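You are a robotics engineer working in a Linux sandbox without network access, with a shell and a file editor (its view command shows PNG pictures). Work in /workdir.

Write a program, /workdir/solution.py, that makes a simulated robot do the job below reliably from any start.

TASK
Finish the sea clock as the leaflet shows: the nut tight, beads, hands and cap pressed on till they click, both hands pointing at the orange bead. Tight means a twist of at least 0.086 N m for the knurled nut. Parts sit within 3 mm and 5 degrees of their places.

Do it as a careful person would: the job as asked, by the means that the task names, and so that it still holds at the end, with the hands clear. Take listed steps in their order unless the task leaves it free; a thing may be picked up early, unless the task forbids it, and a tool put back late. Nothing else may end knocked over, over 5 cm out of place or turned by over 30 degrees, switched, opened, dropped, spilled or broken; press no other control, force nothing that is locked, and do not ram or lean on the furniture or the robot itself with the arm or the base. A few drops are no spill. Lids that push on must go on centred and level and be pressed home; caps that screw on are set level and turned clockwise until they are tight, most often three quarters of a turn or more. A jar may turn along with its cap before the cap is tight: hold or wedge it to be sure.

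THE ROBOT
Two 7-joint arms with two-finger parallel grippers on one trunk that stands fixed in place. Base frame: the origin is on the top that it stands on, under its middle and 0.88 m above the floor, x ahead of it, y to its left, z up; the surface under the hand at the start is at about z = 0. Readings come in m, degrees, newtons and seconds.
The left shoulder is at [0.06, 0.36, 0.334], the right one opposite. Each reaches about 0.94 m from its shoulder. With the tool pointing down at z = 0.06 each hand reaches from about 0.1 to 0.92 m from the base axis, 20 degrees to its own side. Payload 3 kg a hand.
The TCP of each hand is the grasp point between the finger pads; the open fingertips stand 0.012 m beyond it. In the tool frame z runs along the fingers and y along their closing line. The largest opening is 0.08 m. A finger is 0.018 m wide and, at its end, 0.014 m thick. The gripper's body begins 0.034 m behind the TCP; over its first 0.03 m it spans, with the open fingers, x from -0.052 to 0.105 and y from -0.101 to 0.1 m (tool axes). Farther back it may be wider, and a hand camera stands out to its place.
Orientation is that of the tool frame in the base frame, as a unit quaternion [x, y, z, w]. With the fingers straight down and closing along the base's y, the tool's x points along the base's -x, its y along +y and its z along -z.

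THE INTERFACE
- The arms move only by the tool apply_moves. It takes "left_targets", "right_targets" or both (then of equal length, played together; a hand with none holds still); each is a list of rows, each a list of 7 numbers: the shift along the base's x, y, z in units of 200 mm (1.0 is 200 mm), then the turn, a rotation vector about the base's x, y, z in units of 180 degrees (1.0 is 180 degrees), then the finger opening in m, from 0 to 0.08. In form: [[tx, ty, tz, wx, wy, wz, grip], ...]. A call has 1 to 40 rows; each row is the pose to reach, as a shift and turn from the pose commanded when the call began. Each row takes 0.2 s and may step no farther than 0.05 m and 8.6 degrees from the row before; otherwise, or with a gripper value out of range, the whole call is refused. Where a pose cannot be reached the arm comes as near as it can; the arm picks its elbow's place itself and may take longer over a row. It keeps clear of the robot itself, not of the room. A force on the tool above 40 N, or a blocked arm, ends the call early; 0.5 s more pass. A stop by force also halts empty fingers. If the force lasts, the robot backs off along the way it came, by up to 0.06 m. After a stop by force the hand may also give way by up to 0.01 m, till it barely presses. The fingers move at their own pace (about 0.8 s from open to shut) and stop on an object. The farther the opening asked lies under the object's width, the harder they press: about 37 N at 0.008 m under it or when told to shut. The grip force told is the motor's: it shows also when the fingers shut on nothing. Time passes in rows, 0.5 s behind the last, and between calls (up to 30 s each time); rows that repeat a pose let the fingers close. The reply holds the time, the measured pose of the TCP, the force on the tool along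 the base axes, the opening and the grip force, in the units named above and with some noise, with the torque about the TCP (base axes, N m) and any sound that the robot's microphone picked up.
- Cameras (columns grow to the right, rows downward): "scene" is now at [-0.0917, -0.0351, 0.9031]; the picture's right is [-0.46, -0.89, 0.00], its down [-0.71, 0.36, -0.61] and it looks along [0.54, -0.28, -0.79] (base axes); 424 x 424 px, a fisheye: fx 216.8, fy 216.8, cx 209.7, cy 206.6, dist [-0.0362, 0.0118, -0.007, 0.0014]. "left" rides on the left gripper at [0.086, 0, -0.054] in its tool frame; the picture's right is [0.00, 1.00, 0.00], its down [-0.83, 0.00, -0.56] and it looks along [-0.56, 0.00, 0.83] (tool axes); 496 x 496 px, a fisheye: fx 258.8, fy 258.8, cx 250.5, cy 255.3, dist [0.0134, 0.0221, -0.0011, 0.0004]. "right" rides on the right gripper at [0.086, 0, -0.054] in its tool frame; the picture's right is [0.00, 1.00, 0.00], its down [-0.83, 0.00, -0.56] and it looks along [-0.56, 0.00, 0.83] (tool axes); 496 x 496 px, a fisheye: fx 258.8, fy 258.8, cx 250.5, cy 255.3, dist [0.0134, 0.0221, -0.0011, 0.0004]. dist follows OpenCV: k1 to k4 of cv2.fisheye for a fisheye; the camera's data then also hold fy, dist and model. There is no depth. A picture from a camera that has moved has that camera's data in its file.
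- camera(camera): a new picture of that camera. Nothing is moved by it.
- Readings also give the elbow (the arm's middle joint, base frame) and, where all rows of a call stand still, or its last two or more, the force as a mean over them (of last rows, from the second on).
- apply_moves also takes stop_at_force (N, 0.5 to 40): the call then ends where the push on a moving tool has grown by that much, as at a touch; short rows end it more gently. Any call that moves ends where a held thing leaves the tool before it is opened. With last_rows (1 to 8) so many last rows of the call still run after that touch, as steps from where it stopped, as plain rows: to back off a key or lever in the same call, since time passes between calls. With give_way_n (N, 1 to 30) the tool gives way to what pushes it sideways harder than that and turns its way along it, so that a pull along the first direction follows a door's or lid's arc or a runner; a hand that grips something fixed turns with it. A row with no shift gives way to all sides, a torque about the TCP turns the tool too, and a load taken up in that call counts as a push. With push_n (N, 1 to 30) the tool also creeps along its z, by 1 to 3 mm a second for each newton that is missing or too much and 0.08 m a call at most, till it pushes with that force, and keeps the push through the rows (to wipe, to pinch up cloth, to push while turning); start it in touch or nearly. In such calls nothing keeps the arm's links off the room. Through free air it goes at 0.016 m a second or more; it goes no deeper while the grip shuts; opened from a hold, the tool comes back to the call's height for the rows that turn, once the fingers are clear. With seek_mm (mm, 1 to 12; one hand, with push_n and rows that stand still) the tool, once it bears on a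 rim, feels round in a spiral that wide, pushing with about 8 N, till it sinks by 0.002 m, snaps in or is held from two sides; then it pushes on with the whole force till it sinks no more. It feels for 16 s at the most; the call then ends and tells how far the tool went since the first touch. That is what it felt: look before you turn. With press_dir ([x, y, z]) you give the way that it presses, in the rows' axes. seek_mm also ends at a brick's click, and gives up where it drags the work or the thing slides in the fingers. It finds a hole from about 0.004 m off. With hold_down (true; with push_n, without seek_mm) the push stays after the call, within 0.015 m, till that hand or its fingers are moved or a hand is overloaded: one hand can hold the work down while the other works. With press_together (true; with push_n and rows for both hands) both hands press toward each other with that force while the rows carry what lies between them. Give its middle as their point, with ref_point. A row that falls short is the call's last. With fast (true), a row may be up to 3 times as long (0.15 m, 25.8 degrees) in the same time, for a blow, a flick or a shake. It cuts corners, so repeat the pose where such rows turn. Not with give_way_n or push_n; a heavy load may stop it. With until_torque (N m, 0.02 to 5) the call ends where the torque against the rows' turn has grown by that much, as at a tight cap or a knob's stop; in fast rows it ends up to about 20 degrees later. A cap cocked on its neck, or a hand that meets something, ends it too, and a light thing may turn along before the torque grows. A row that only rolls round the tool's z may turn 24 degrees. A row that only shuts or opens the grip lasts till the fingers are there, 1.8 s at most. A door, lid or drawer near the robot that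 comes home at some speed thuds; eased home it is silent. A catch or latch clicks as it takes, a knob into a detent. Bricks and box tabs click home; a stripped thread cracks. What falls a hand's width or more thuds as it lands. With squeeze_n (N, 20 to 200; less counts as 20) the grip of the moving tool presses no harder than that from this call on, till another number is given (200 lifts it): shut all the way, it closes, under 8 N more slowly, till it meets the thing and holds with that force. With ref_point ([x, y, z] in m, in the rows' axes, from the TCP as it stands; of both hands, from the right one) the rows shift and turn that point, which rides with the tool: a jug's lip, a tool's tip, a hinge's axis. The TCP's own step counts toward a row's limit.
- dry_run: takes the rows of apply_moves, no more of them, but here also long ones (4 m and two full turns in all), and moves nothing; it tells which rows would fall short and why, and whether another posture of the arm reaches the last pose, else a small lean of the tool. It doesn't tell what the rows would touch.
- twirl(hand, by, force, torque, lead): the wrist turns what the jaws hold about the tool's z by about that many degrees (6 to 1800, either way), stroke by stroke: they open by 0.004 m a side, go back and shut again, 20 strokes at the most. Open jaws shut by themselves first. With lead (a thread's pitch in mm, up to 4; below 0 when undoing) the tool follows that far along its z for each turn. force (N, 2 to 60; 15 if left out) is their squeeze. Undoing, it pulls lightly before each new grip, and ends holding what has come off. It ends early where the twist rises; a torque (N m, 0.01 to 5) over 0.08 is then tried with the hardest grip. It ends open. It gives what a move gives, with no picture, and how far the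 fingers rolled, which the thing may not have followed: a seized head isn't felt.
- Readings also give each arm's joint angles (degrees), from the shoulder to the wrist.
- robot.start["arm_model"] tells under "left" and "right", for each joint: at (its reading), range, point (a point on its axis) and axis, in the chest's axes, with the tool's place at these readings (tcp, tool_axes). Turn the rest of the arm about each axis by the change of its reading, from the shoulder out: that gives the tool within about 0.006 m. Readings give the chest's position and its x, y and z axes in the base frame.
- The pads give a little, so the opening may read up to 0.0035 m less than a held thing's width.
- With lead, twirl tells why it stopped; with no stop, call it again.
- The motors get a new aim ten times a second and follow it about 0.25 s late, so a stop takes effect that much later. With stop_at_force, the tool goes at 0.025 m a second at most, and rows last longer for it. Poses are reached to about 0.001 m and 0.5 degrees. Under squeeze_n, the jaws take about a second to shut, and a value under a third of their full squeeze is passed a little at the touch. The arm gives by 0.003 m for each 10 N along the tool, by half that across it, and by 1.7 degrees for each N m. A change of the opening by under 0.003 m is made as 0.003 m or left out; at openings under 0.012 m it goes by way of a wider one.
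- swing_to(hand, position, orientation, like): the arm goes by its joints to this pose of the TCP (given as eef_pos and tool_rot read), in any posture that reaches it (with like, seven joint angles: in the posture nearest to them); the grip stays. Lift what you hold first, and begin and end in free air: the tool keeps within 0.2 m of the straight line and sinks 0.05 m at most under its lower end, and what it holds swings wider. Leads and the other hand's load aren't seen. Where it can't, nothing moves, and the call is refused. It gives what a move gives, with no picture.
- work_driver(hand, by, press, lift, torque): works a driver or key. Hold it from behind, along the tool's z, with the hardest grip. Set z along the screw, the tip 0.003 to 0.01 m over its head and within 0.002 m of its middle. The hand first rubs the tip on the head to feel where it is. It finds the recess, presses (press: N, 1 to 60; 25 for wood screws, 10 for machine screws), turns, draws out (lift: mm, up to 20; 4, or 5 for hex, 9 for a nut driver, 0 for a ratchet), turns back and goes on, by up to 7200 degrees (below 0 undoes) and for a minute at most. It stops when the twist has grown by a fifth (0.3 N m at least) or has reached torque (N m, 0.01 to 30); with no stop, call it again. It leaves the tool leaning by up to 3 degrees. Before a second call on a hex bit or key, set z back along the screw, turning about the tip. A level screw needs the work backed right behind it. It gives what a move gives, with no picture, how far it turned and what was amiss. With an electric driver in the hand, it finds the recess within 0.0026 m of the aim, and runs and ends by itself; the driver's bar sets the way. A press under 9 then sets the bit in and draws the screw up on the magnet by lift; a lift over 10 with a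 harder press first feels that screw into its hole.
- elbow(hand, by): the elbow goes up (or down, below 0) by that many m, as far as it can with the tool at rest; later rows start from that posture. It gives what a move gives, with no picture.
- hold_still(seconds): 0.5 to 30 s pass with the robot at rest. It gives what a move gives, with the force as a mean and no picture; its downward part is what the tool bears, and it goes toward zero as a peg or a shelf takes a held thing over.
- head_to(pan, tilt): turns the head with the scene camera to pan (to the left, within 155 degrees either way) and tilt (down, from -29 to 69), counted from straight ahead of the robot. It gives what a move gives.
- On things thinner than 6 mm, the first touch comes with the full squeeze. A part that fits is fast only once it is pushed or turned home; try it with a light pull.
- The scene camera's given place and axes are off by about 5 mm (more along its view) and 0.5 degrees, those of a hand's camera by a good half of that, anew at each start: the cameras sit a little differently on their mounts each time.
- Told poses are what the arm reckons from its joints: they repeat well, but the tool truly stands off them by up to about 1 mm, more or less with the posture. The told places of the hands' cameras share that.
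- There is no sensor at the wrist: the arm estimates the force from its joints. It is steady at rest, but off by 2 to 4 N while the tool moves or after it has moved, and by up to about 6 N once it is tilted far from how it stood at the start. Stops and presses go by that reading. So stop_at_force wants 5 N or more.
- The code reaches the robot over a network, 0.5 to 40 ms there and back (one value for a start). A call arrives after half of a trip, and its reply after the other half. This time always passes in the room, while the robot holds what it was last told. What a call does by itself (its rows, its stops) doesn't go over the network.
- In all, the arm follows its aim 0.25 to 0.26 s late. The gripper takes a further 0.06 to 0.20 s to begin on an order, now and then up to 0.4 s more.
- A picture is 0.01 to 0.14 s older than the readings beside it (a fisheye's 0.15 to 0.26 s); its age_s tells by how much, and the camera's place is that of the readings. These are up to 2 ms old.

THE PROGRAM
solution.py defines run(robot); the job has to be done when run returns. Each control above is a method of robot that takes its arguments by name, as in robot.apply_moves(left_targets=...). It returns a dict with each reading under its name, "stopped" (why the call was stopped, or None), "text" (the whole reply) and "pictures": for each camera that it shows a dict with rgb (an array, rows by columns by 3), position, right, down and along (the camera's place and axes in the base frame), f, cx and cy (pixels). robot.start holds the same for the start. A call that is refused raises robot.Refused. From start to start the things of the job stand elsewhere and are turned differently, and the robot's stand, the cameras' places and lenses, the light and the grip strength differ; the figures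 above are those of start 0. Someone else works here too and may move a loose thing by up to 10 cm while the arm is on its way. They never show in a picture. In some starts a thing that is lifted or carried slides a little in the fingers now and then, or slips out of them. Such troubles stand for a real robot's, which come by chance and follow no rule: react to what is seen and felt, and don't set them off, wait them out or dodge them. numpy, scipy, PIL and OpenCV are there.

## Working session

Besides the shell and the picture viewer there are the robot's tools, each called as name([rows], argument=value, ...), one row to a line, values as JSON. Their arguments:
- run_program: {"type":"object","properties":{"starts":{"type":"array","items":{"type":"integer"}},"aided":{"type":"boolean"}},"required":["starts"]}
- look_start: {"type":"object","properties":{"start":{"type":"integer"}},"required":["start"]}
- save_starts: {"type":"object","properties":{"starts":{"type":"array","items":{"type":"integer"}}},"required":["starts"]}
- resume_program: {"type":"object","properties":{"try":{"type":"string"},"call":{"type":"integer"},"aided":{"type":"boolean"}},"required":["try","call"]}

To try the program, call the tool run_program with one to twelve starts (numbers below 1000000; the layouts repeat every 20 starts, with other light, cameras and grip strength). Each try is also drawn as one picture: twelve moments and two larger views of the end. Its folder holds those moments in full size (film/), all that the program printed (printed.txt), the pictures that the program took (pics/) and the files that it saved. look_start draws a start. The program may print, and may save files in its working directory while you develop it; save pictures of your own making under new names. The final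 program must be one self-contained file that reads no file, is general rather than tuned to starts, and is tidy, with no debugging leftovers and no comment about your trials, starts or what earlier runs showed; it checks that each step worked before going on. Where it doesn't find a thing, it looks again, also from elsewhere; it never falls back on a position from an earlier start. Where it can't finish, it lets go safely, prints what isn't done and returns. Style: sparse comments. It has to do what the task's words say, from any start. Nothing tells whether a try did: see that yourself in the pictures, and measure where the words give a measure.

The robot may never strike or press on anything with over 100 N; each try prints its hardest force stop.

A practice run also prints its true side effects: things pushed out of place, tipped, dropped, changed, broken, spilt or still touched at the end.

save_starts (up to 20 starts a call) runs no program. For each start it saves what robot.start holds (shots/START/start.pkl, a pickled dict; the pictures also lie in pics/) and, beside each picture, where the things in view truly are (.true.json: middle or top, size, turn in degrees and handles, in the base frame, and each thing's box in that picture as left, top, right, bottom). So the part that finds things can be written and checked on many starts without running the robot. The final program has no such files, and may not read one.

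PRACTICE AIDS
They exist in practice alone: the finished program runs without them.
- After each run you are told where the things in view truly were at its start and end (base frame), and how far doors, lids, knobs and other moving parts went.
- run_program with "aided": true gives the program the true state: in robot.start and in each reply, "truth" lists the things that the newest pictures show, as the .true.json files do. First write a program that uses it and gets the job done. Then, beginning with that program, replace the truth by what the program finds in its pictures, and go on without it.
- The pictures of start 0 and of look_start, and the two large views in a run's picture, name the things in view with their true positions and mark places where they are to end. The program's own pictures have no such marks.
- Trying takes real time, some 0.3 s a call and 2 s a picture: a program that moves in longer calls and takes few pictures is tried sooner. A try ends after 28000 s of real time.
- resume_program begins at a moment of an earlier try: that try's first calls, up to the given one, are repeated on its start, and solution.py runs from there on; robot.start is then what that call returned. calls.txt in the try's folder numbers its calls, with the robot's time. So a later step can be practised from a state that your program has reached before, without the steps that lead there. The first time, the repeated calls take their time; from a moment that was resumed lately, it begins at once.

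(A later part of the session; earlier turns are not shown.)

View /tmp/m.png

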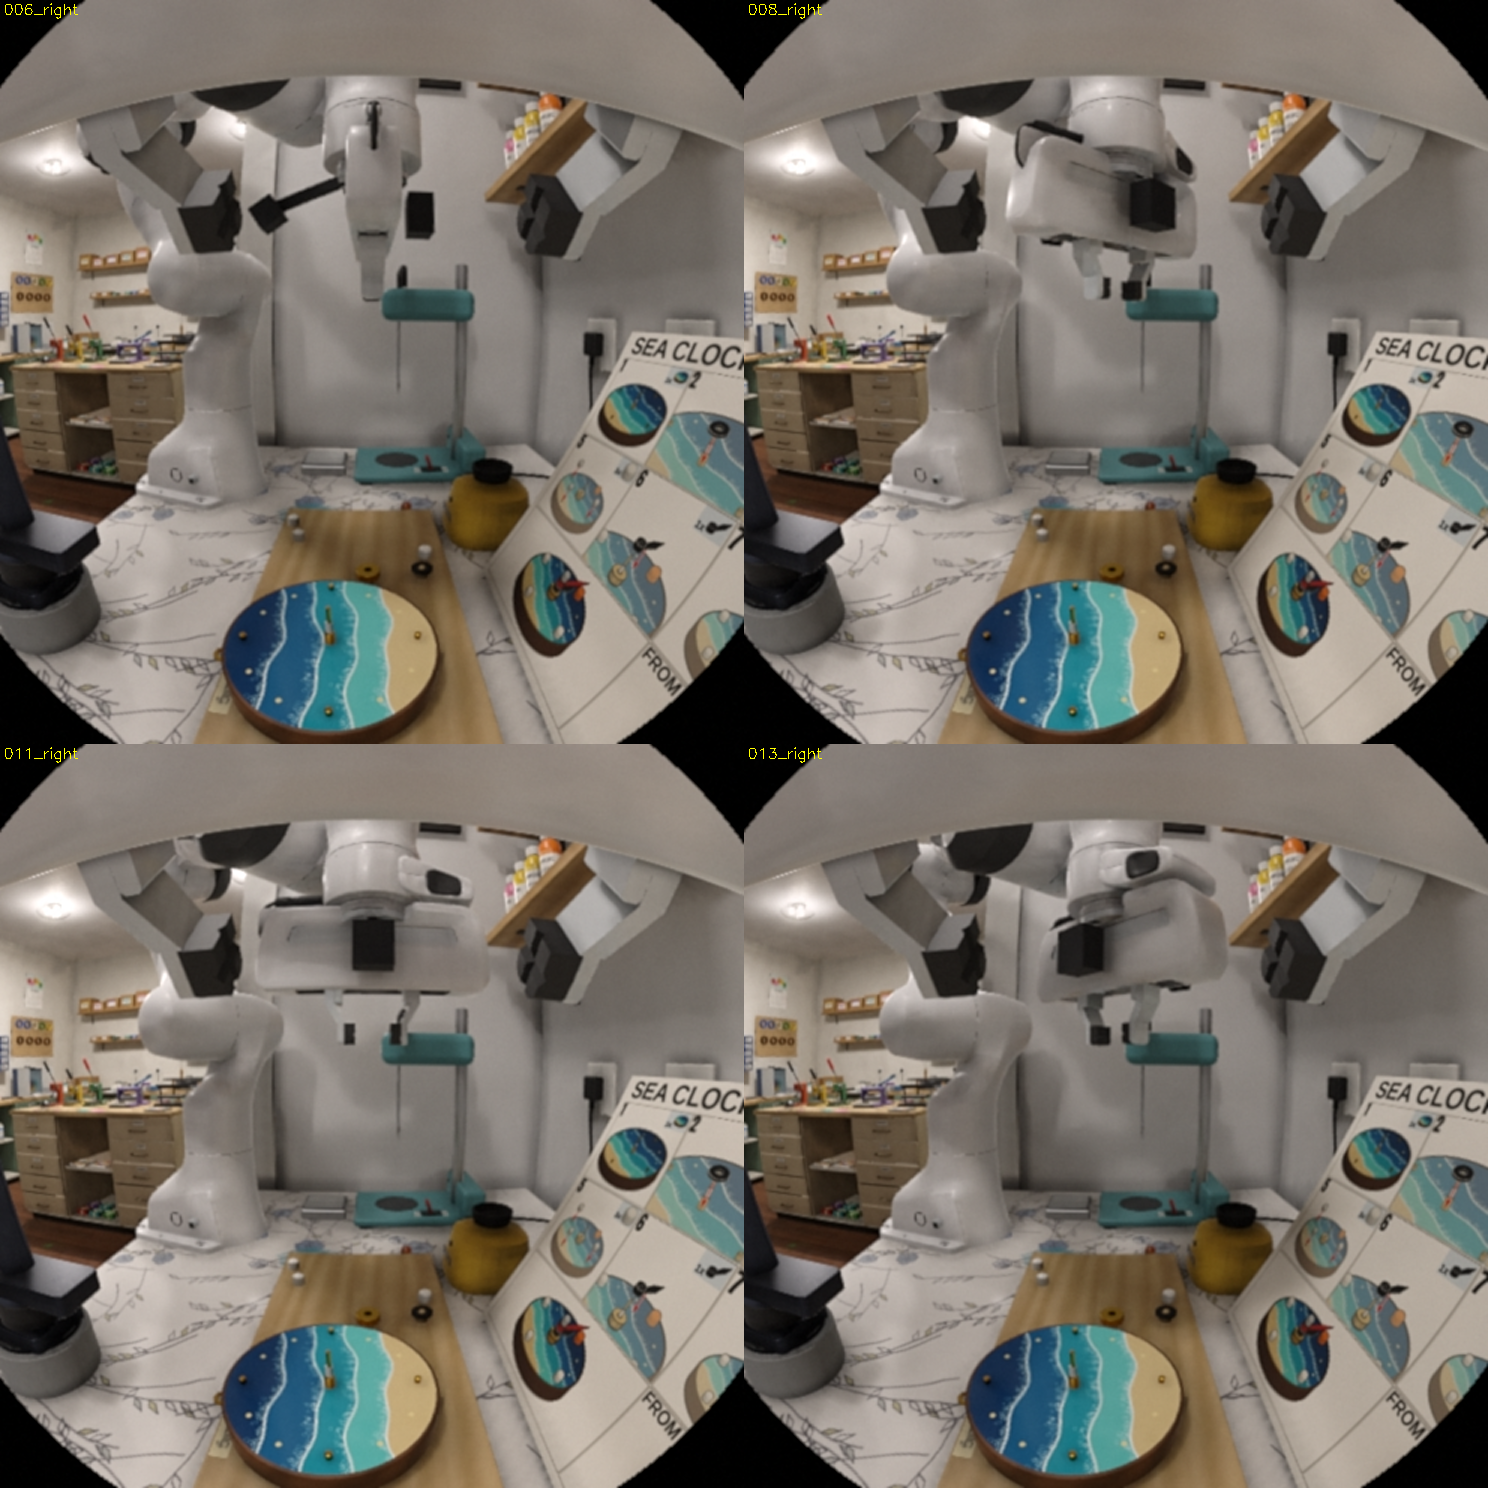

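```bash
cd /workdir; cat > dev/kin.py <<'EOF'
import numpy as np, pickle
from scipy.spatial.transform import Rotation as Rot
DOWN = np.diag([-1.0, 1.0, -1.0])
def turn(axis, deg):
    return cv2.Rodrigues(np.asarray(axis, float) * np.radians(deg))[0]
import cv2
def attitude(yaw, pitch=0.0):
    return turn([0, 0, 1], yaw) @ turn([0, 1, 0], pitch) @ DOWN
class Chain:
    def __init__(s, start, hand):
        m = start['arm_model'][hand]; o = np.array(start['chest position'])
        s.at = np.array(m['at']); s.lo, s.hi = np.array(m['range']).T
        s.point = np.array(m['point']) + o; s.axis = np.array(m['axis']); s.axis /= np.linalg.norm(s.axis, axis=1)[:, None]
        s.tcp = np.array(m['tcp']) + o; s.axes = np.array(m['tool_axes']).T
    def forward(s, q):
        R, t, pts, axs = np.eye(3), np.zeros(3), [], []
        for p, a, d in zip(s.point, s.axis, q - s.at):
            pts.append(R @ p + t); axs.append(R @ a)
            Q = turn(a, d); t = t + R @ (p - Q @ p); R = R @ Q
        return R @ s.tcp + t, R @ s.axes, np.array(pts), np.array(axs)
if __name__ == '__main__':
    st = pickle.load(open('shots/0/start.pkl', 'rb'))
    for run, h in (('005_start0', 'right'), ('005_start0', 'left'), ('014_start0', 'left')):
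        c = Chain(st, h)
        for v in pickle.load(open(f'runs/{run}/views.pkl', 'rb'))[:40:2]:
            if v['hand'] != h: continue
            s = v['state']; q = np.array(s[h + '_joint angles'])
            p, R, pts, _ = c.forward(q)
            print(h, np.round((p - s[h + '_eef_pos']) * 1000, 1), np.round(Rot.from_matrix(R.T @ Rot.from_quat(s[h + '_tool_rot']).as_matrix()).magnitude() * 57.3, 2), q, np.round(pts[3], 3), s[h + '_elbow'], s[h+'_tool_rot'])
EOF
python3 dev/kin.py; cat runs/005_start0/printed.txt | head -5
```

```text
right [-0.   0.1 -0.1] 0.09 [ 35.8   3.6  12.7 134.3  23.7  65.   34.3] [ 0.131 -0.287  0.644] [0.131, -0.2868, 0.6442] [0.001, 0.966, 0.0, -0.26]
right [0.2 0.3 0.3] 0.08 [ 42.    7.3  16.9 152.5  -5.9  20.7  64.6] [ 0.132 -0.263  0.637] [0.132, -0.2631, 0.6371] [0.003, 1.0, -0.001, -0.001]
right [ 0.4 -0.3 -0.2] 0.14 [ 35.3   5.5  14.3 155.1  -5.1  19.3  54.7] [ 0.138 -0.28   0.641] [0.1381, -0.2801, 0.641] [0.002, 1.0, 0.0, 0.004]
right [-0.   0.3 -0.2] 0.1 [ 45.3   7.2  13.9 152.4  -4.9  21.  108.8] [ 0.13  -0.261  0.637] [0.1301, -0.2618, 0.6378] [0.383, 0.924, -0.003, 0.0]
right [ 0.6  0.  -0. ] 0.13 [117.2  12.1 -52.3 151.7  25.   22.7  42.6] [ 0.065 -0.227  0.632] [0.0651, -0.227, 0.632] [0.002, 1.0, 0.0, 0.002]
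right [ 0.4  0.1 -0.2] 0.04 [ 98.5   8.8 -35.6 152.3  14.7  21.1 -40.6] [ 0.09  -0.24   0.636] [0.0909, -0.2398, 0.636] [0.708, -0.707, -0.001, 0.0]
right [-0.   0.  -0.2] 0.07 [  85.6    7.7  -23.8  152.3    8.6   20.9 -124.9] [ 0.102 -0.246  0.637] [0.1021, -0.246, 0.637] [1.0, -0.01, 0.0, 0.001]
right [ 0.4 -0.6 -0.5] 0.05 [ 98.   20.1 -44.9 137.   44.6  59.1  18.5] [ 0.095 -0.19   0.61 ] [0.0951, -0.19, 0.611] [0.0, 0.966, -0.003, -0.258]
right [-0.7  0.2 -0.4] 0.07 [125.6   8.  -62.3 152.3  17.3  25.1  47.6] [ 0.071 -0.251  0.641] [0.0718, -0.2509, 0.6421] [-0.001, 1.0, 0.0, -0.002]
right [-0.8  0.3 -0.3] 0.07 [125.6   8.  -62.3 152.3  17.3  25.1  47.6] [ 0.071 -0.251  0.641] [0.0718, -0.2509, 0.6421] [-0.001, 1.0, 0.0, -0.002]
left [-0.3  0.4  0.1] 0.04 [ 12.2   3.1  35.8 135.5  22.2  64.6  34.4] [0.132 0.295 0.646] [0.1319, 0.2948, 0.6459] [0.002, 0.966, 0.0, -0.258]
left [-0.1 -0.2 -0.2] 0.07 [ 19.3   7.9  37.5 153.5 -14.   20.9  69.9] [0.146 0.277 0.638] [0.145, 0.2771, 0.6382] [-0.002, 1.0, 0.002, 0.001]
left [-0.6 -0.1 -0.4] 0.06 [ 20.9  17.4  33.7 140.4 -21.2  26.4  72.3] [0.193 0.26  0.615] [0.1929, 0.2601, 0.615] [0.002, 1.0, -0.003, -0.001]
left [ 0.1 -0.5  0.2] 0.1 [ 25.    7.6  32.4 153.4 -11.5  20.7 112.8] [0.142 0.273 0.638] [0.1419, 0.273, 0.6381] [-0.381, 0.925, 0.001, -0.001]
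left [ 0.2  0.6 -0.4] 0.07 [117.9  11.4 -53.6 152.9  24.2  22.1  42.4] [0.067 0.231 0.634] [0.067, 0.231, 0.634] [-0.001, 1.0, 0.001, 0.002]
left [ 0.2 -0.1 -0.1] 0.05 [100.3   8.1 -37.8 153.4  14.4  20.9 -40.6] [0.09  0.244 0.638] [0.09, 0.2442, 0.638] [0.706, 0.708, -0.001, -0.001]
left [ 0.2 -0.5 -0. ] 0.14 [  87.8    7.   -26.5  153.6    9.4   20.4 -126.4] [0.101 0.25  0.638] [0.1009, 0.2501, 0.639] [1.0, 0.009, -0.002, 0.0]
left [-0.7 -0.2 -0.1] 0.11 [ 97.5  18.9 -44.7 138.5  44.5  58.2  17.6] [0.097 0.196 0.614] [0.0972, 0.196, 0.614] [0.001, 0.966, -0.002, -0.26]
left [-0.2  0.5 -0.6] 0.05 [128.2   6.7 -65.8 153.7  14.2  24.2  49.2] [0.075 0.258 0.644] [0.076, 0.2581, 0.6438] [0.003, 1.0, 0.001, 0.003]
left [-0.2  0.5 -0.5] 0.11 [128.2   6.7 -65.8 153.7  14.3  24.2  49.2] [0.075 0.258 0.644] [0.076, 0.2581, 0.6438] [0.003, 1.0, 0.001, 0.003]
left [-0.   0.5 -0.8] 0.1 [ -61.2   46.1   97.8  158.6  -64.3   52.5 -185.9] [0.238 0.513 0.561] [0.238, 0.513, 0.561] [-0.659, 0.752, 0.0, 0.0]
left [ 0.2  0.2 -0.3] 0.09 [ -51.4   41.    72.5  155.3  -78.4   40.1 -187.5] [0.263 0.488 0.556] [0.263, 0.488, 0.556] [-0.655, 0.755, 0.0, 0.004]
((0.03, 0, 0.2), 0, 30) t 3.4 [0.299, 0.0039, 0.1996] [0.001, 0.966, 0.0, -0.26] F [-0.7, 0.1, 2.7] T [0.01, -0.29, -0.16] w 0.0799 0.1 stop None []
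[35.8, 3.6, 12.7, 134.3, 23.7, 65.0, 34.3]
((0.03, 0, 0.15), 0, 0) t 5.2 [0.299, 0.0041, 0.1508] [-0.003, 1.0, 0.001, 0.0] F [0.1, 2.7, 0.9] T [-0.4, -0.1, 0.16] w 0.0799 0.1 stop None []
[40.1, 0.4, 16.6, 149.8, -0.2, 29.8, 56.6]
((0.0, 0, 0.1), 0, 0) t 6.5 [0.269, 0.0034, 0.0993] [0.003, 1.0, -0.001, -0.001] F [0.2, 1.1, 0.5] T [-0.03, -0.17, 0.01] w 0.0799 0.1 stop None []
```

```bash
cd /workdir; mkdir -p src; cat > src/a_head.py <<'EOF'
"""Finishes the sea clock: washer, nut, four hour beads, both hands and the cap."""
import cv2
import numpy as np
from scipy import ndimage
from scipy.optimize import least_squares
from scipy.spatial.transform import Rotation

UP = np.array([0.0, 0.0, 1.0])
DOWN = np.diag([-1.0, 1.0, -1.0])


class Failed(Exception):
    """A step cannot be finished."""


def turn(axis, degrees):
    return cv2.Rodrigues(np.asarray(axis, float) * np.radians(degrees))[0]


def rotvec(R):
    return Rotation.from_matrix(R).as_rotvec(degrees=True)


def attitude(yaw, pitch=0.0):
    """Fingers down; at yaw 0 the camera is on the robot's side, and pitch raises it."""
    return turn(UP, yaw) @ turn([0, 1, 0], pitch) @ DOWN


def heading(degrees):
    return np.array([np.cos(np.radians(degrees)), np.sin(np.radians(degrees)), 0.0])


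def bearing(v):
    return float(np.degrees(np.arctan2(v[1], v[0])))


def wrap(degrees, period=360.0):
    return (degrees + period / 2) % period - period / 2


def at_height(p, z):
    return np.array([p[0], p[1], z])


def flat_distance(a, b):
    return float(np.hypot(a[0] - b[0], a[1] - b[1]))
EOF
cat > src/c_chain.py <<'EOF'


class Chain:
    """Kinematics of one arm, from the robot's own arm model."""

    def __init__(self, start, hand):
        model, chest = start['arm_model'][hand], np.array(start['chest position'])
        self.at = np.array(model['at'])
        self.low, self.high = np.array(model['range']).T
        self.points = np.array(model['point']) + chest
        self.axes = np.array([a / np.linalg.norm(a) for a in np.array(model['axis'])])
        self.tcp = np.array(model['tcp']) + chest
        self.tool = np.array(model['tool_axes']).T
        self.shoulder = self.points[0]
        self.sense = np.sign(self.axes[0][2])

    def forward(self, q):
        R, t, points, axes = np.eye(3), np.zeros(3), [], []
        for p, a, d in zip(self.points, self.axes, q - self.at):
            points.append(R @ p + t)
            axes.append(R @ a)
            Q = turn(a, d)
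            t, R = t + R @ (p - Q @ p), R @ Q
        return R @ self.tcp + t, R @ self.tool, np.array(points), np.array(axes)

    def inverse(self, p, yaw, pitch=0.0):
        """Joint angles with the elbow up and the wrist wound as the yaw says, or None."""
        R = attitude(yaw, pitch)
        out = p - 0.21 * R[:, 2] - self.shoulder
        swing, far = bearing(out), np.hypot(out[0], out[1])
        q = np.array([self.sense * swing, 150 * far - 58, 0, 195 - 130 * far, 0, 45, self.sense * (swing - yaw)])
        rest, keep = q.copy(), np.diag([0.004, 0, 0.02, 0, 0.006, 0, 0])
        for step in range(40):
            tcp, tool, points, axes = self.forward(q)
            miss = np.r_[p - tcp, 0.3 * cv2.Rodrigues(R @ tool.T)[0].ravel()]
            if step > 8 and np.abs(miss).max() < 2e-4:
                return q
            J = np.vstack([np.cross(axes, tcp - points).T, 0.3 * axes.T])
            pull = keep @ keep * (step < 8)
            dq = np.linalg.solve(J.T @ J + pull + 1e-4 * np.eye(7), J.T @ miss - pull @ np.radians(q - rest))
            q = np.clip(q + np.clip(np.degrees(dq), -20, 20), self.low + 1.5, self.high - 1.5)
        return None
EOF
cat > /tmp/t.py <<'EOF'
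exec(open('src/a_head.py').read()+open('src/c_chain.py').read())
import pickle,time
np.set_printoptions(suppress=True,precision=0)
st=pickle.load(open('shots/0/start.pkl','rb'))
for h in ('right','left'):
    c=Chain(st,h)
    for p in [(0.27,0,0.05),(0.27,0,0.15),(0.35,0.29,0.02),(0.19,0.286,0.024),(0.2,-0.279,0.024),(0.2,-0.279,0.12),(0.181,-0.238,0.024),(0.177,-0.164,0.024),(0.173,-0.284,0.015),(0.33,-0.2,0.024),(0.34,0.508,0.024),(0.279,0.512,0.024),(0.257,0.307,0.05),(0.25,0.42,0.6)]:
        for yaw,pitch in ((60,0),(60,30),(150,30),(210,-15)):
            t=time.time(); q=c.inverse(np.array(p),yaw*c.sense,pitch)
            print(h,p,yaw,pitch,q,None if q is None else np.round(c.forward(q)[2][3]*1000),'%.0f ms'%((time.time()-t)*1e3))
EOF
python3 /tmp/t.py
```

```text
right (0.27, 0, 0.05) 60 0 [ 60.  16.  -0. 152.  -0.  12.  -0.] [ 144. -216.  615.] 4 ms
right (0.27, 0, 0.05) 60 30 [ 60.  25.  -0. 130.  -0.  55.  -0.] [ 164. -181.  586.] 2 ms
right (0.27, 0, 0.05) 150 30 [ 68.  18.  -2. 144. -57.  35. -31.] [ 130. -197.  608.] 2 ms
right (0.27, 0, 0.05) 210 -15 [  58.   18.    1.  143.   13.   33. -163.] [ 154. -210.  608.] 2 ms
right (0.27, 0, 0.15) 60 0 [ 60.  -2.   0. 153.  -0.  29.  -0.] [  95. -299.  653.] 2 ms
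right (0.27, 0, 0.15) 60 30 [ 60.  12.  -0. 131.  -0.  68.  -0.] [ 132. -235.  627.] 2 ms
right (0.27, 0, 0.15) 150 30 [ 68.   1.  -0. 148. -45.  45. -46.] [  94. -277.  648.] 2 ms
right (0.27, 0, 0.15) 210 -15 [  58.    3.    0.  144.    9.   47. -160.] [ 112. -277.  645.] 2 ms
right (0.35, 0.29, 0.02) 60 0 [66. 54. -0. 84. -0. 42.  6.] [184. -83. 454.] 2 ms
right (0.35, 0.29, 0.02) 60 30 None None 7 ms
right (0.35, 0.29, 0.02) 150 30 [ 74.  59.  -3.  75. -32.  58. -57.] [150. -60. 427.] 2 ms
right (0.35, 0.29, 0.02) 210 -15 [  64.   62.    1.   67.    8.   65. -151.] [200. -76. 412.] 2 ms
right (0.19, 0.286, 0.024) 60 0 [ 79.  45.  -0. 100.  -0.  35.  19.] [116. -83. 498.] 2 ms
right (0.19, 0.286, 0.024) 60 30 [76. 64.  1. 62.  8. 84. 13.] [137. -50. 400.] 2 ms
right (0.19, 0.286, 0.024) 150 30 [ 87.  52.  -2.  86. -30.  59. -46.] [ 81. -61. 463.] 2 ms
right (0.19, 0.286, 0.024) 210 -15 [  75.   50.    1.   89.   13.   53. -142.] [133. -75. 475.] 2 ms
right (0.2, -0.279, 0.024) 60 0 None None 7 ms
right (0.2, -0.279, 0.024) 60 30 None None 8 ms
right (0.2, -0.279, 0.024) 150 30 None None 8 ms
right (0.2, -0.279, 0.024) 210 -15 None None 6 ms
right (0.2, -0.279, 0.12) 60 0 None None 7 ms
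right (0.2, -0.279, 0.12) 60 30 None None 7 ms
right (0.2, -0.279, 0.12) 150 30 None None 6 ms
right (0.2, -0.279, 0.12) 210 -15 None None 6 ms
right (0.181, -0.238, 0.024) 60 0 None None 7 ms
right (0.181, -0.238, 0.024) 60 30 None None 7 ms
right (0.181, -0.238, 0.024) 150 30 None None 7 ms
right (0.181, -0.238, 0.024) 210 -15 None None 7 ms
right (0.177, -0.164, 0.024) 60 0 None None 6 ms
right (0.177, -0.164, 0.024) 60 30 [ 59.  12.  -0. 164.  -1.  34.  -0.] [ 135. -233.  625.] 2 ms
right (0.177, -0.164, 0.024) 150 30 [ 68.  10.  -2. 169. -82.  30.  -2.] [ 114. -233.  630.] 2 ms
right (0.177, -0.164, 0.024) 210 -15 [  61.    9.    3.  172.   36.   13. -182.] [ 119. -243.  633.] 2 ms
right (0.173, -0.284, 0.015) 60 0 None None 7 ms
right (0.173, -0.284, 0.015) 60 30 None None 6 ms
right (0.173, -0.284, 0.015) 150 30 None None 6 ms
right (0.173, -0.284, 0.015) 210 -15 None None 6 ms
right (0.33, -0.2, 0.024) 60 0 [ 31.  15.  -0. 168.   0.  -3. -29.] [ 198. -278.  618.] 2 ms
right (0.33, -0.2, 0.024) 60 30 [ 36.  18.  -1. 150. -19.  40.  -8.] [ 205. -257.  608.] 2 ms
right (0.33, -0.2, 0.024) 150 30 [  35.   15.   -1.  159. -105.   27.  -12.] [ 191. -270.  619.] 2 ms
right (0.33, -0.2, 0.024) 210 -15 [  31.   14.    0.  159.    0.   21. -180.] [ 196. -279.  619.] 2 ms
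right (0.34, 0.508, 0.024) 60 0 None None 7 ms
right (0.34, 0.508, 0.024) 60 30 None None 7 ms
right (0.34, 0.508, 0.024) 150 30 None None 7 ms
right (0.34, 0.508, 0.024) 210 -15 None None 6 ms
right (0.279, 0.512, 0.024) 60 0 None None 7 ms
right (0.279, 0.512, 0.024) 60 30 None None 7 ms
right (0.279, 0.512, 0.024) 150 30 None None 6 ms
right (0.279, 0.512, 0.024) 210 -15 None None 6 ms
right (0.257, 0.307, 0.05) 60 0 [74. 47. -0. 90. -0. 42. 14.] [142. -83. 486.] 2 ms
right (0.257, 0.307, 0.05) 60 30 None None 7 ms
right (0.257, 0.307, 0.05) 150 30 [ 82.  54.  -2.  78. -30.  62. -53.] [108. -59. 452.] 2 ms
right (0.257, 0.307, 0.05) 210 -15 [  71.   54.    1.   77.   10.   61. -145.] [159. -73. 454.] 2 ms
right (0.25, 0.42, 0.6) 60 0 None None 6 ms
right (0.25, 0.42, 0.6) 60 30 None None 6 ms
right (0.25, 0.42, 0.6) 150 30 None None 7 ms
right (0.25, 0.42, 0.6) 210 -15 None None 7 ms
left (0.27, 0, 0.05) 60 0 [ 60.  16.   0. 152.   0.  12.  -0.] [144. 216. 615.] 2 ms
left (0.27, 0, 0.05) 60 30 [ 60.  25.  -0. 130.  -0.  55.  -0.] [164. 181. 586.] 2 ms
left (0.27, 0, 0.05) 150 30 [ 68.  18.  -2. 144. -57.  35. -31.] [130. 197. 608.] 2 ms
left (0.27, 0, 0.05) 210 -15 [  58.   18.    1.  143.   13.   33. -163.] [154. 210. 608.] 2 ms
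left (0.27, 0, 0.15) 60 0 [ 60.  -2.   0. 153.   0.  29.  -0.] [ 95. 299. 653.] 2 ms
left (0.27, 0, 0.15) 60 30 [ 60.  12.  -0. 131.  -0.  68.  -0.] [132. 235. 627.] 2 ms
left (0.27, 0, 0.15) 150 30 [ 68.   1.  -0. 148. -45.  45. -46.] [ 94. 277. 648.] 2 ms
left (0.27, 0, 0.15) 210 -15 [  58.    3.    0.  144.    9.   47. -160.] [112. 277. 645.] 2 ms
left (0.35, 0.29, 0.02) 60 0 [ 14.  15.   0. 170.  -0.  -5. -46.] [218. 322. 617.] 2 ms
left (0.35, 0.29, 0.02) 60 30 [ 21.  17.  -2. 155. -32.  36. -10.] [222. 300. 611.] 2 ms
left (0.35, 0.29, 0.02) 150 30 [  17.   14.   -0.  161. -128.   27.   -7.] [212. 316. 619.] 2 ms
left (0.35, 0.29, 0.02) 210 -15 [  14.   14.   -1.  162.  -13.   19. -184.] [213. 323. 620.] 2 ms
left (0.19, 0.286, 0.024) 60 0 None None 7 ms
left (0.19, 0.286, 0.024) 60 30 None None 7 ms
left (0.19, 0.286, 0.024) 150 30 None None 7 ms
left (0.19, 0.286, 0.024) 210 -15 None None 6 ms
left (0.2, -0.279, 0.024) 60 0 [ 78.  45.   0. 101.   0.  35.  18.] [120.  86. 501.] 2 ms
left (0.2, -0.279, 0.024) 60 30 [75. 62.  1. 64.  7. 83. 13.] [141.  52. 407.] 2 ms
left (0.2, -0.279, 0.024) 150 30 [ 86.  51.  -2.  88. -30.  58. -46.] [ 85.  63. 468.] 2 ms
left (0.2, -0.279, 0.024) 210 -15 [  74.   49.    1.   90.   12.   52. -143.] [137.  78. 479.] 2 ms
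left (0.2, -0.279, 0.12) 60 0 [ 78.  34.   0. 103.   0.  43.  18.] [112. 122. 551.] 2 ms
left (0.2, -0.279, 0.12) 60 30 [75. 53.  0. 67.  7. 90. 13.] [138.  68. 459.] 2 ms
left (0.2, -0.279, 0.12) 150 30 [ 86.  41.  -2.  91. -29.  65. -49.] [ 82.  93. 520.] 2 ms
left (0.2, -0.279, 0.12) 210 -15 [  74.   39.    1.   92.   12.   60. -142.] [129. 107. 529.] 2 ms
left (0.181, -0.238, 0.024) 60 0 [ 79.  39.   0. 112.   0.  29.  19.] [112. 102. 527.] 2 ms
left (0.181, -0.238, 0.024) 60 30 [76. 53.  1. 82.  8. 74. 12.] [134.  67. 459.] 2 ms
left (0.181, -0.238, 0.024) 150 30 [ 87.  45.  -2.  99. -32.  54. -42.] [ 79.  79. 499.] 2 ms
left (0.181, -0.238, 0.024) 210 -15 [  75.   43.    1.  103.   14.   46. -144.] [128.  94. 510.] 2 ms
left (0.177, -0.164, 0.024) 60 0 [ 77.  31.   0. 128.   0.  21.  17.] [111. 130. 560.] 2 ms
left (0.177, -0.164, 0.024) 60 30 [ 75.  42.   1. 103.   8.  64.  10.] [131.  97. 514.] 2 ms
left (0.177, -0.164, 0.024) 150 30 [ 86.  36.  -2. 117. -37.  47. -36.] [ 81. 108. 541.] 2 ms
left (0.177, -0.164, 0.024) 210 -15 [  74.   34.    1.  119.   16.   38. -148.] [125. 124. 550.] 2 ms
left (0.173, -0.284, 0.015) 60 0 [ 80.  46.   0. 101.   0.  34.  20.] [109.  80. 495.] 2 ms
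left (0.173, -0.284, 0.015) 60 30 [77. 63.  1. 64.  8. 82. 14.] [130.  49. 403.] 2 ms
left (0.173, -0.284, 0.015) 150 30 [ 88.  53.  -2.  86. -29.  59. -44.] [ 73.  59. 460.] 2 ms
left (0.173, -0.284, 0.015) 210 -15 [  77.   50.    1.   90.   13.   51. -142.] [126.  73. 475.] 2 ms
left (0.33, -0.2, 0.024) 60 0 [ 64.  41.   0. 109.   0.  30.   4.] [176. 118. 520.] 2 ms
left (0.33, -0.2, 0.024) 60 30 [64. 56.  0. 76.  2. 78.  3.] [197.  84. 443.] 2 ms
left (0.33, -0.2, 0.024) 150 30 [ 73.  44.  -3. 102. -39.  47. -49.] [147.  95. 504.] 2 ms
left (0.33, -0.2, 0.024) 210 -15 [  62.   45.    1.   97.   10.   51. -155.] [192. 111. 499.] 2 ms
left (0.34, 0.508, 0.024) 60 0 [-28.  15.   0. 167.  -0.  -2. -88.] [202. 435. 618.] 2 ms
left (0.34, 0.508, 0.024) 60 30 [-20.  16.  -2. 157. -69.  31. -15.] [214. 419. 616.] 2 ms
left (0.34, 0.508, 0.024) 150 30 None None 6 ms
left (0.34, 0.508, 0.024) 210 -15 [ -27.   14.   -3.  160.  -43.   18. -198.] [200. 435. 619.] 2 ms
left (0.279, 0.512, 0.024) 60 0 None None 6 ms
left (0.279, 0.512, 0.024) 60 30 [-27.  12.  -2. 164. -82.  30.  -7.] [191. 429. 625.] 2 ms
left (0.279, 0.512, 0.024) 150 30 None None 6 ms
left (0.279, 0.512, 0.024) 210 -15 [ -37.   12.   -3.  166.  -61.   15. -189.] [173. 450. 627.] 2 ms
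left (0.257, 0.307, 0.05) 60 0 None None 6 ms
left (0.257, 0.307, 0.05) 60 30 [ 23.   2.  -1. 172. -32.  35.  -7.] [149. 324. 646.] 2 ms
left (0.257, 0.307, 0.05) 150 30 None None 6 ms
left (0.257, 0.307, 0.05) 210 -15 None None 6 ms
left (0.25, 0.42, 0.6) 60 0 [-18. -55.   0. 122.  -0. 113. -78.] [-142.  296.  583.] 2 ms
left (0.25, 0.42, 0.6) 60 30 [  9. -48.   2. 121. -26. 125. -62.] [-119.  385.  606.] 2 ms
left (0.25, 0.42, 0.6) 150 30 [ -10.  -75.    1.  139.   -9.   88. -162.] [-220.  308.  494.] 2 ms
left (0.25, 0.42, 0.6) 210 -15 [  15.  -49.   -9.  117.  -15.  125. -208.] [-116.  419.  603.] 5 ms
```

```bash
cd /workdir; cat > dev/xarm.py <<'EOF'

import pickle
LOG = []
class Arm:
    def __init__(s, robot, hand):
        s.robot, s.hand = robot, hand
        s.chain = Chain(robot.start, hand)
        s.read(robot.start); s.grip = min(0.08, s.width); s.aim, s.aim_R = s.pos.copy(), s.R
        s.yaw, s.pitch = 0.0, 0.0
    def read(s, r):
        h = s.hand; s.reply = r
        s.pos = np.array(r[h + '_eef_pos']); s.R = Rotation.from_quat(r[h + '_tool_rot']).as_matrix()
        s.q = np.array(r[h + '_joint angles']); s.width = r[h + '_grip_width']; s.force = np.array(r[h + '_force']); s.torque = np.array(r[h + '_ft_torque'])
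    def show(s, tag):
        r = s.reply; h = s.hand
        keep = [l for l in r['text'].split('\n') if not l.startswith(('left_', 'right_', 'chest', 'head', 'left j', 'right j', 't:', 'stops so far'))]
        print(tag, h[0], 't', r['t'], r[h + '_eef_pos'], 'aim-', np.round((s.pos - s.aim) * 1000, 1), np.round(rotvec(s.R @ s.aim_R.T), 1), 'q', np.round(s.q).astype(int), 'F', r[h + '_force'], 'Tz', r[h + '_ft_torque'][2], 'w', r[h + '_grip_width'], keep or '')
    def swing(s, p, yaw, pitch=0.0, tag='swing'):
        p = np.array(p, float); q = s.chain.inverse(p, yaw, pitch); R = attitude(yaw, pitch)
        if q is None: print('no ik', p, yaw, pitch); raise Failed
        s.read(s.robot.swing_to(hand=s.hand, position=list(p), orientation=list(Rotation.from_matrix(R).as_quat()), like=list(q)))
        s.aim, s.aim_R, s.yaw, s.pitch = p, R, yaw, pitch
        s.show(tag + ' like' + str(np.round(q).astype(int)))
    def move(s, p=None, grip=None, step=0.02, hold=0, roll=0.0, rate=22, lead_in=0, tag=None, **kw):
        p = s.aim if p is None else np.array(p, float)
        if grip is not None: s.grip = grip
        n = int(max(1, np.ceil(np.linalg.norm(p - s.aim) / step), np.ceil(abs(roll) / rate)))
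        rows = [[0] * 6 + [s.grip]] * lead_in + [list((p - s.aim) * k / n / 0.2) + [0, 0, roll * k / n / 180, s.grip] for k in range(1, n + 1)]
        rows += [rows[-1]] * hold
        s.read(s.robot.apply_moves(**{s.hand + '_targets': rows}, **kw))
        s.aim, s.aim_R = p, turn(UP, roll) @ s.aim_R
        if tag: s.show(tag)
        if s.reply['stopped']: s.aim, s.aim_R = s.pos.copy(), s.R
        return s.reply['stopped']
    def pic(s, tag='', name=None):
        r = s.robot.camera(camera=s.hand)
        v = dict(r['pictures'][s.hand]); v['hand'] = s.hand; v['tag'] = tag; v['truth'] = r.get('truth')
        v['state'] = {k: x for k, x in s.reply.items() if k not in ('pictures', 'truth')}
        LOG.append(v)
        if name:
            for n in name.split(','): print('   truth', [(x['name'], x['centre'], x['yaw'], x['tilt'], x['foot_top_z']) for x in things(r, n)])
        return v
def things(r, name):
    t = r['truth']; t = t['things'] if isinstance(t, dict) else t
    return [x for x in t if x['name'] == name]
def dump(): pickle.dump(LOG, open('views.pkl', 'wb'))
EOF
cat > dev/ex10.py <<'EOF'
def run(robot):
    L, R = Arm(robot, 'left'), Arm(robot, 'right')
    try:
        L.move(L.aim + [-0.03, 0, 0.06]); L.move(L.aim + [-0.1, 0, 0.04])
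        L.swing([0.3, 0.36, 0.62], 0)
        R.move([0.3, R.aim[1], 0.36], step=0.04)
        c = np.array([0.289, -0.010, 0])
        R.swing([0.3, 0, 0.3], 0, 25); R.pic('survey')
        for yaw, pitch, z, off in ((0, 0, .12, 0), (90, 0, .12, 0), (180, 0, .12, 0), (240, 0, .12, 0), (120, 30, .13, 0.02), (45, 30, .13, 0.02), (60, -10, .11, 0)):
            R.swing(c + [0, 0, z] + off * heading(yaw), yaw, pitch); R.pic('calib')
        R.move(grip=0.032)
        R.swing([0.353, 0.125, 0.1], 0); R.pic('washer')
        R.move([0.353, 0.125, 0.045], hold=2, tag='near'); R.pic('washer')
        R.move([0.353, 0.125, 0.0275], step=0.003, stop_at_force=8, hold=2, tag='at washer')
        R.move(grip=0.0, squeeze_n=20, tag='grip'); R.pic('washer held', 'washer')
        R.move([0.353, 0.125, 0.12], step=0.01)
        R.swing(c + [0, 0, 0.12], 0)
        R.move(c + [0, 0, 0.092], hold=2, tag='over'); R.pic('washer over', 'washer')
        R.move(c + [0, 0, 0.051], step=0.002, stop_at_force=6, tag='down')
        R.move(grip=0.032, tag='open')
        R.move(c + [0, 0, 0.12], hold=2); R.pic('washer on', 'washer,clock face')
        R.swing([0.297, 0.125, 0.1], 0); R.pic('nut')
        R.move([0.297, 0.125, 0.045], hold=2, tag='near'); R.pic('nut')
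        R.move([0.297, 0.125, 0.0245], step=0.003, stop_at_force=8, hold=2, tag='at nut')
        R.move(grip=0.0, squeeze_n=30, tag='grip'); R.pic('nut held', 'knurled nut')
        R.move([0.297, 0.125, 0.12], step=0.01)
        R.swing(c + [0, 0, 0.12], 220)
        R.move(c + [0, 0, 0.092], hold=2, tag='over'); R.pic('nut over', 'knurled nut')
        R.move(c + [0, 0, 0.052], step=0.0015, stop_at_force=6, tag='down'); R.pic('nut down', 'knurled nut')
        z = R.pos[2]
        for k in range(14):
            R.move(c + [0, 0, z - 0.003], step=0.001, tag='press')
            stop = R.move(c + [0, 0, z - 0.0036], roll=-216, rate=12, until_torque=0.25, tag='turn')
            z = R.pos[2]
            R.move(c + [0, 0, z], step=0.002, tag='ease')
            R.move(grip=0.032)
            R.move(roll=(220 - bearing(-R.aim_R[:, 0])) % 360, tag='back'); R.pic('nut turning', 'knurled nut,clock face')
            if stop: break
            R.move(grip=0.0, tag='shut')
        R.move(c + [0, 0, 0.12], hold=2, tag='up'); R.pic('nut on')
    finally:
        dump()
EOF
cat src/a_head.py src/c_chain.py dev/xarm.py dev/ex10.py > solution.py
```

```text
(no output)
```

run_program(starts=[13], aided=true)

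```text
start 13: the program crashed; ended at 76 s after 59 calls; force stops 0; side effects: none; picture: runs/015_start13/film.png
truly, at the start (base frame, m): clock face middle [0.289, -0.01, 0.041], turned -90.0 degrees; washer middle [0.353, 0.125, 0.019], turned -90.0 degrees; knurled nut middle [0.297, 0.125, 0.014], turned -90.0 degrees; short hand middle [0.293, -0.134, 0.014], turned -134.0 degrees; long hand middle [0.29, -0.25, 0.014], turned 102.0 degrees; spindle cap middle [0.201, -0.279, 0.015], turned -37.0 degrees; orange hour bead middle [0.342, 0.276, 0.015], turned -77.0 degrees; white hour bead middle [0.373, 0.208, 0.015], turned 89.0 degrees; white hour bead middle [0.273, 0.249, 0.015], turned 11.0 degrees; white hour bead middle [0.241, 0.165, 0.015], turned 35.0 degrees; resin stirrer head middle [0.396, 0.45, 0.299], slid to 0.0 (shut 0.0, open 0.11); resin stirrer plug middle [0.673, 0.35, 0.24], turned -90.0 degrees; paint shaker rubber cup middle [0.453, 0.23, 0.082], slid to -0.0 (shut 0.0, open 0.004); resin stirrer paddle middle [0.348, 0.45, 0.184], turned to 0.0 degrees (shut 0.0, open 360.0); paint shaker plug middle [0.673, 0.15, 0.24], turned -90.0 degrees; paint shaker middle [0.453, 0.23, 0.035], turned -90.0 degrees
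truly, at the end (base frame, m): clock face middle [0.289, -0.01, 0.041], turned -90.0 degrees; washer middle [0.289, -0.01, 0.037], turned -90.0 degrees; knurled nut middle [0.298, 0.124, 0.014], turned -89.0 degrees; short hand middle [0.293, -0.134, 0.014], turned -134.0 degrees; orange hour bead middle [0.342, 0.276, 0.015], turned -77.0 degrees; white hour bead middle [0.373, 0.208, 0.015], turned 89.0 degrees; white hour bead middle [0.273, 0.249, 0.015], turned 11.0 degrees; white hour bead middle [0.241, 0.165, 0.015], turned 35.0 degrees; clock making board middle [0.285, -0.01, 0.011], turned -90.0 degrees; paint shaker middle [0.453, 0.23, 0.035], turned -90.0 degrees; paint shaker rubber cup middle [0.453, 0.23, 0.082], slid to -0.0 (shut 0.0, open 0.004); sea clock leaflet middle [0.513, -0.065, 0.133], turned -91.0 degrees; resin stirrer power switch middle [0.399, 0.398, 0.035], turned to -0.0 degrees (shut 0.0, open 40.0); resin bench first stack first drawer middle [0.119, 0.326, -0.134], slid to 0.0 (shut 0.0, open 0.38); paint shaker cord middle [0.627, 0.167, 0.062]; resin stirrer head middle [0.396, 0.45, 0.299], slid to 0.0 (shut 0.0, open 0.11)
truly, parts that move: resin stirrer head slides from 0 (shut) to 110 (open) mm: 0 at the start, 0 to 0 on the way, 0 at the end; paint shaker rubber cup slides from 0 (shut) to 4 (open) mm: -0 at the start, -0 to -0 on the way, -0 at the end; resin stirrer paddle turns from 0 (shut) to 360 (open) degrees: 0 at the start, 0 to 0 on the way, 0 at the end; resin stirrer power switch turns from 0 (shut) to 40 (open) degrees: -0 at the start, -0 to -0 on the way, -0 at the end; ultraviolet lamp tray slides from 0 (shut) to 130 (open) mm: 0 at the start, 0 to 0 on the way, 0 at the end; resin bench first stack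 first drawer slides from 0 (shut) to 380 (open) mm: 0 at the start, 0 to 0 on the way, 0 at the end
1.9   0.4] [-2.00e-01  1.00e-01  1.45e+02] q [ 62  27   2 129  -2  24  60] F [-0.1, 1.1, 0.2] Tz 0.3 w 0.0 
   truth [('knurled nut', [0.298, 0.124, 0.014], -89.0, 0, [0.009, 0.018])]
press r t 65.1 [0.2977, 0.1218, 0.0502] aim- [  8.7 131.8   0.8] [-1.00e-01 -1.00e-01  1.45e+02] q [ 62  28   2 129  -2  24  60] F [-0.4, 0.7, 0.5] Tz 0.36 w 0.0 
turn r t 67.4 [0.2971, 0.1223, 0.0497] aim- [  8.1 132.3   0.9] [-1.000e-01  1.000e-01 -1.011e+02] q [124  52 -58 123  66  47 119] F [-0.1, 0.6, -0.1] Tz 0.12 w 0.0 ["right hand out of reach, approached as far as the arm can: row 9 (row 9: the arm would meet the robot's body; short by 0.0 m and 6.0 degrees)"]
ease r t 68.1 [0.2973, 0.1222, 0.051] aim- [  8.3 132.2   1.3] [  -0.3   -0.  -100.9] q [124  52 -58 123  66  47 119] F [0.3, 0.1, -0.1] Tz 0.12 w 0.0 
back r t 72.1 [0.2974, 0.1224, 0.0502] aim- [  8.4 132.4   0.5] [   0.3   -0.2 -100.4] q [ 96  32 -29 127  33  28 -79] F [-0.4, -0.5, 0.3] Tz 0.05 w 0.032 
   truth [('knurled nut', [0.298, 0.124, 0.014], -89.0, 0, [0.009, 0.018])]
   truth [('clock face', [0.289, -0.01, 0.041], -90.0, 0, [0.009, 0.073])]
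shut r t 73.3 [0.2975, 0.1223, 0.0501] aim- [  8.5 132.3   0.4] [   0.3   -0.  -101. ] q [ 96  32 -29 127  34  28 -78] F [-0.4, -0.2, 1.0] Tz 0.04 w 0.0 
press r t 74.6 [0.2973, 0.1225, 0.0479] aim- [  8.3 132.5   1.2] [   0.3   -0.  -101. ] q [ 96  33 -29 127  34  28 -78] F [0.0, -0.2, 0.7] Tz 0.09 w 0.0 
turn r t 76.3 [0.2985, 0.1217, 0.0475] aim- [  9.5 131.7   1.4] [-0.   0.1 56. ] q [106  37 -39 126  45  32 -27] F [-0.5, 0.5, -0.1] Tz 0.21 w 0.0 ['stopped in row 6 (right hand): the torque grew by the amount asked; the commanded pose is now the measured one']
Traceback (most recent call last):
  File "solution.py", line 169, in run
    R.move(c + [0, 0, z], step=0.002, tag='ease')
    ~~~~~~^^^^^^^^^^^^^^^^^^^^^^^^^^^^^^^^^^^^^^^
  File "solution.py", line 118, in move
    s.read(s.robot.apply_moves(**{s.hand + '_targets': rows}, **kw))
           ~~~~~~~~~~~~~~~~~~~^^^^^^^^^^^^^^^^^^^^^^^^^^^^^^^^^^^^^
Refused: the rows must be a list of 1 to 40 entries
```

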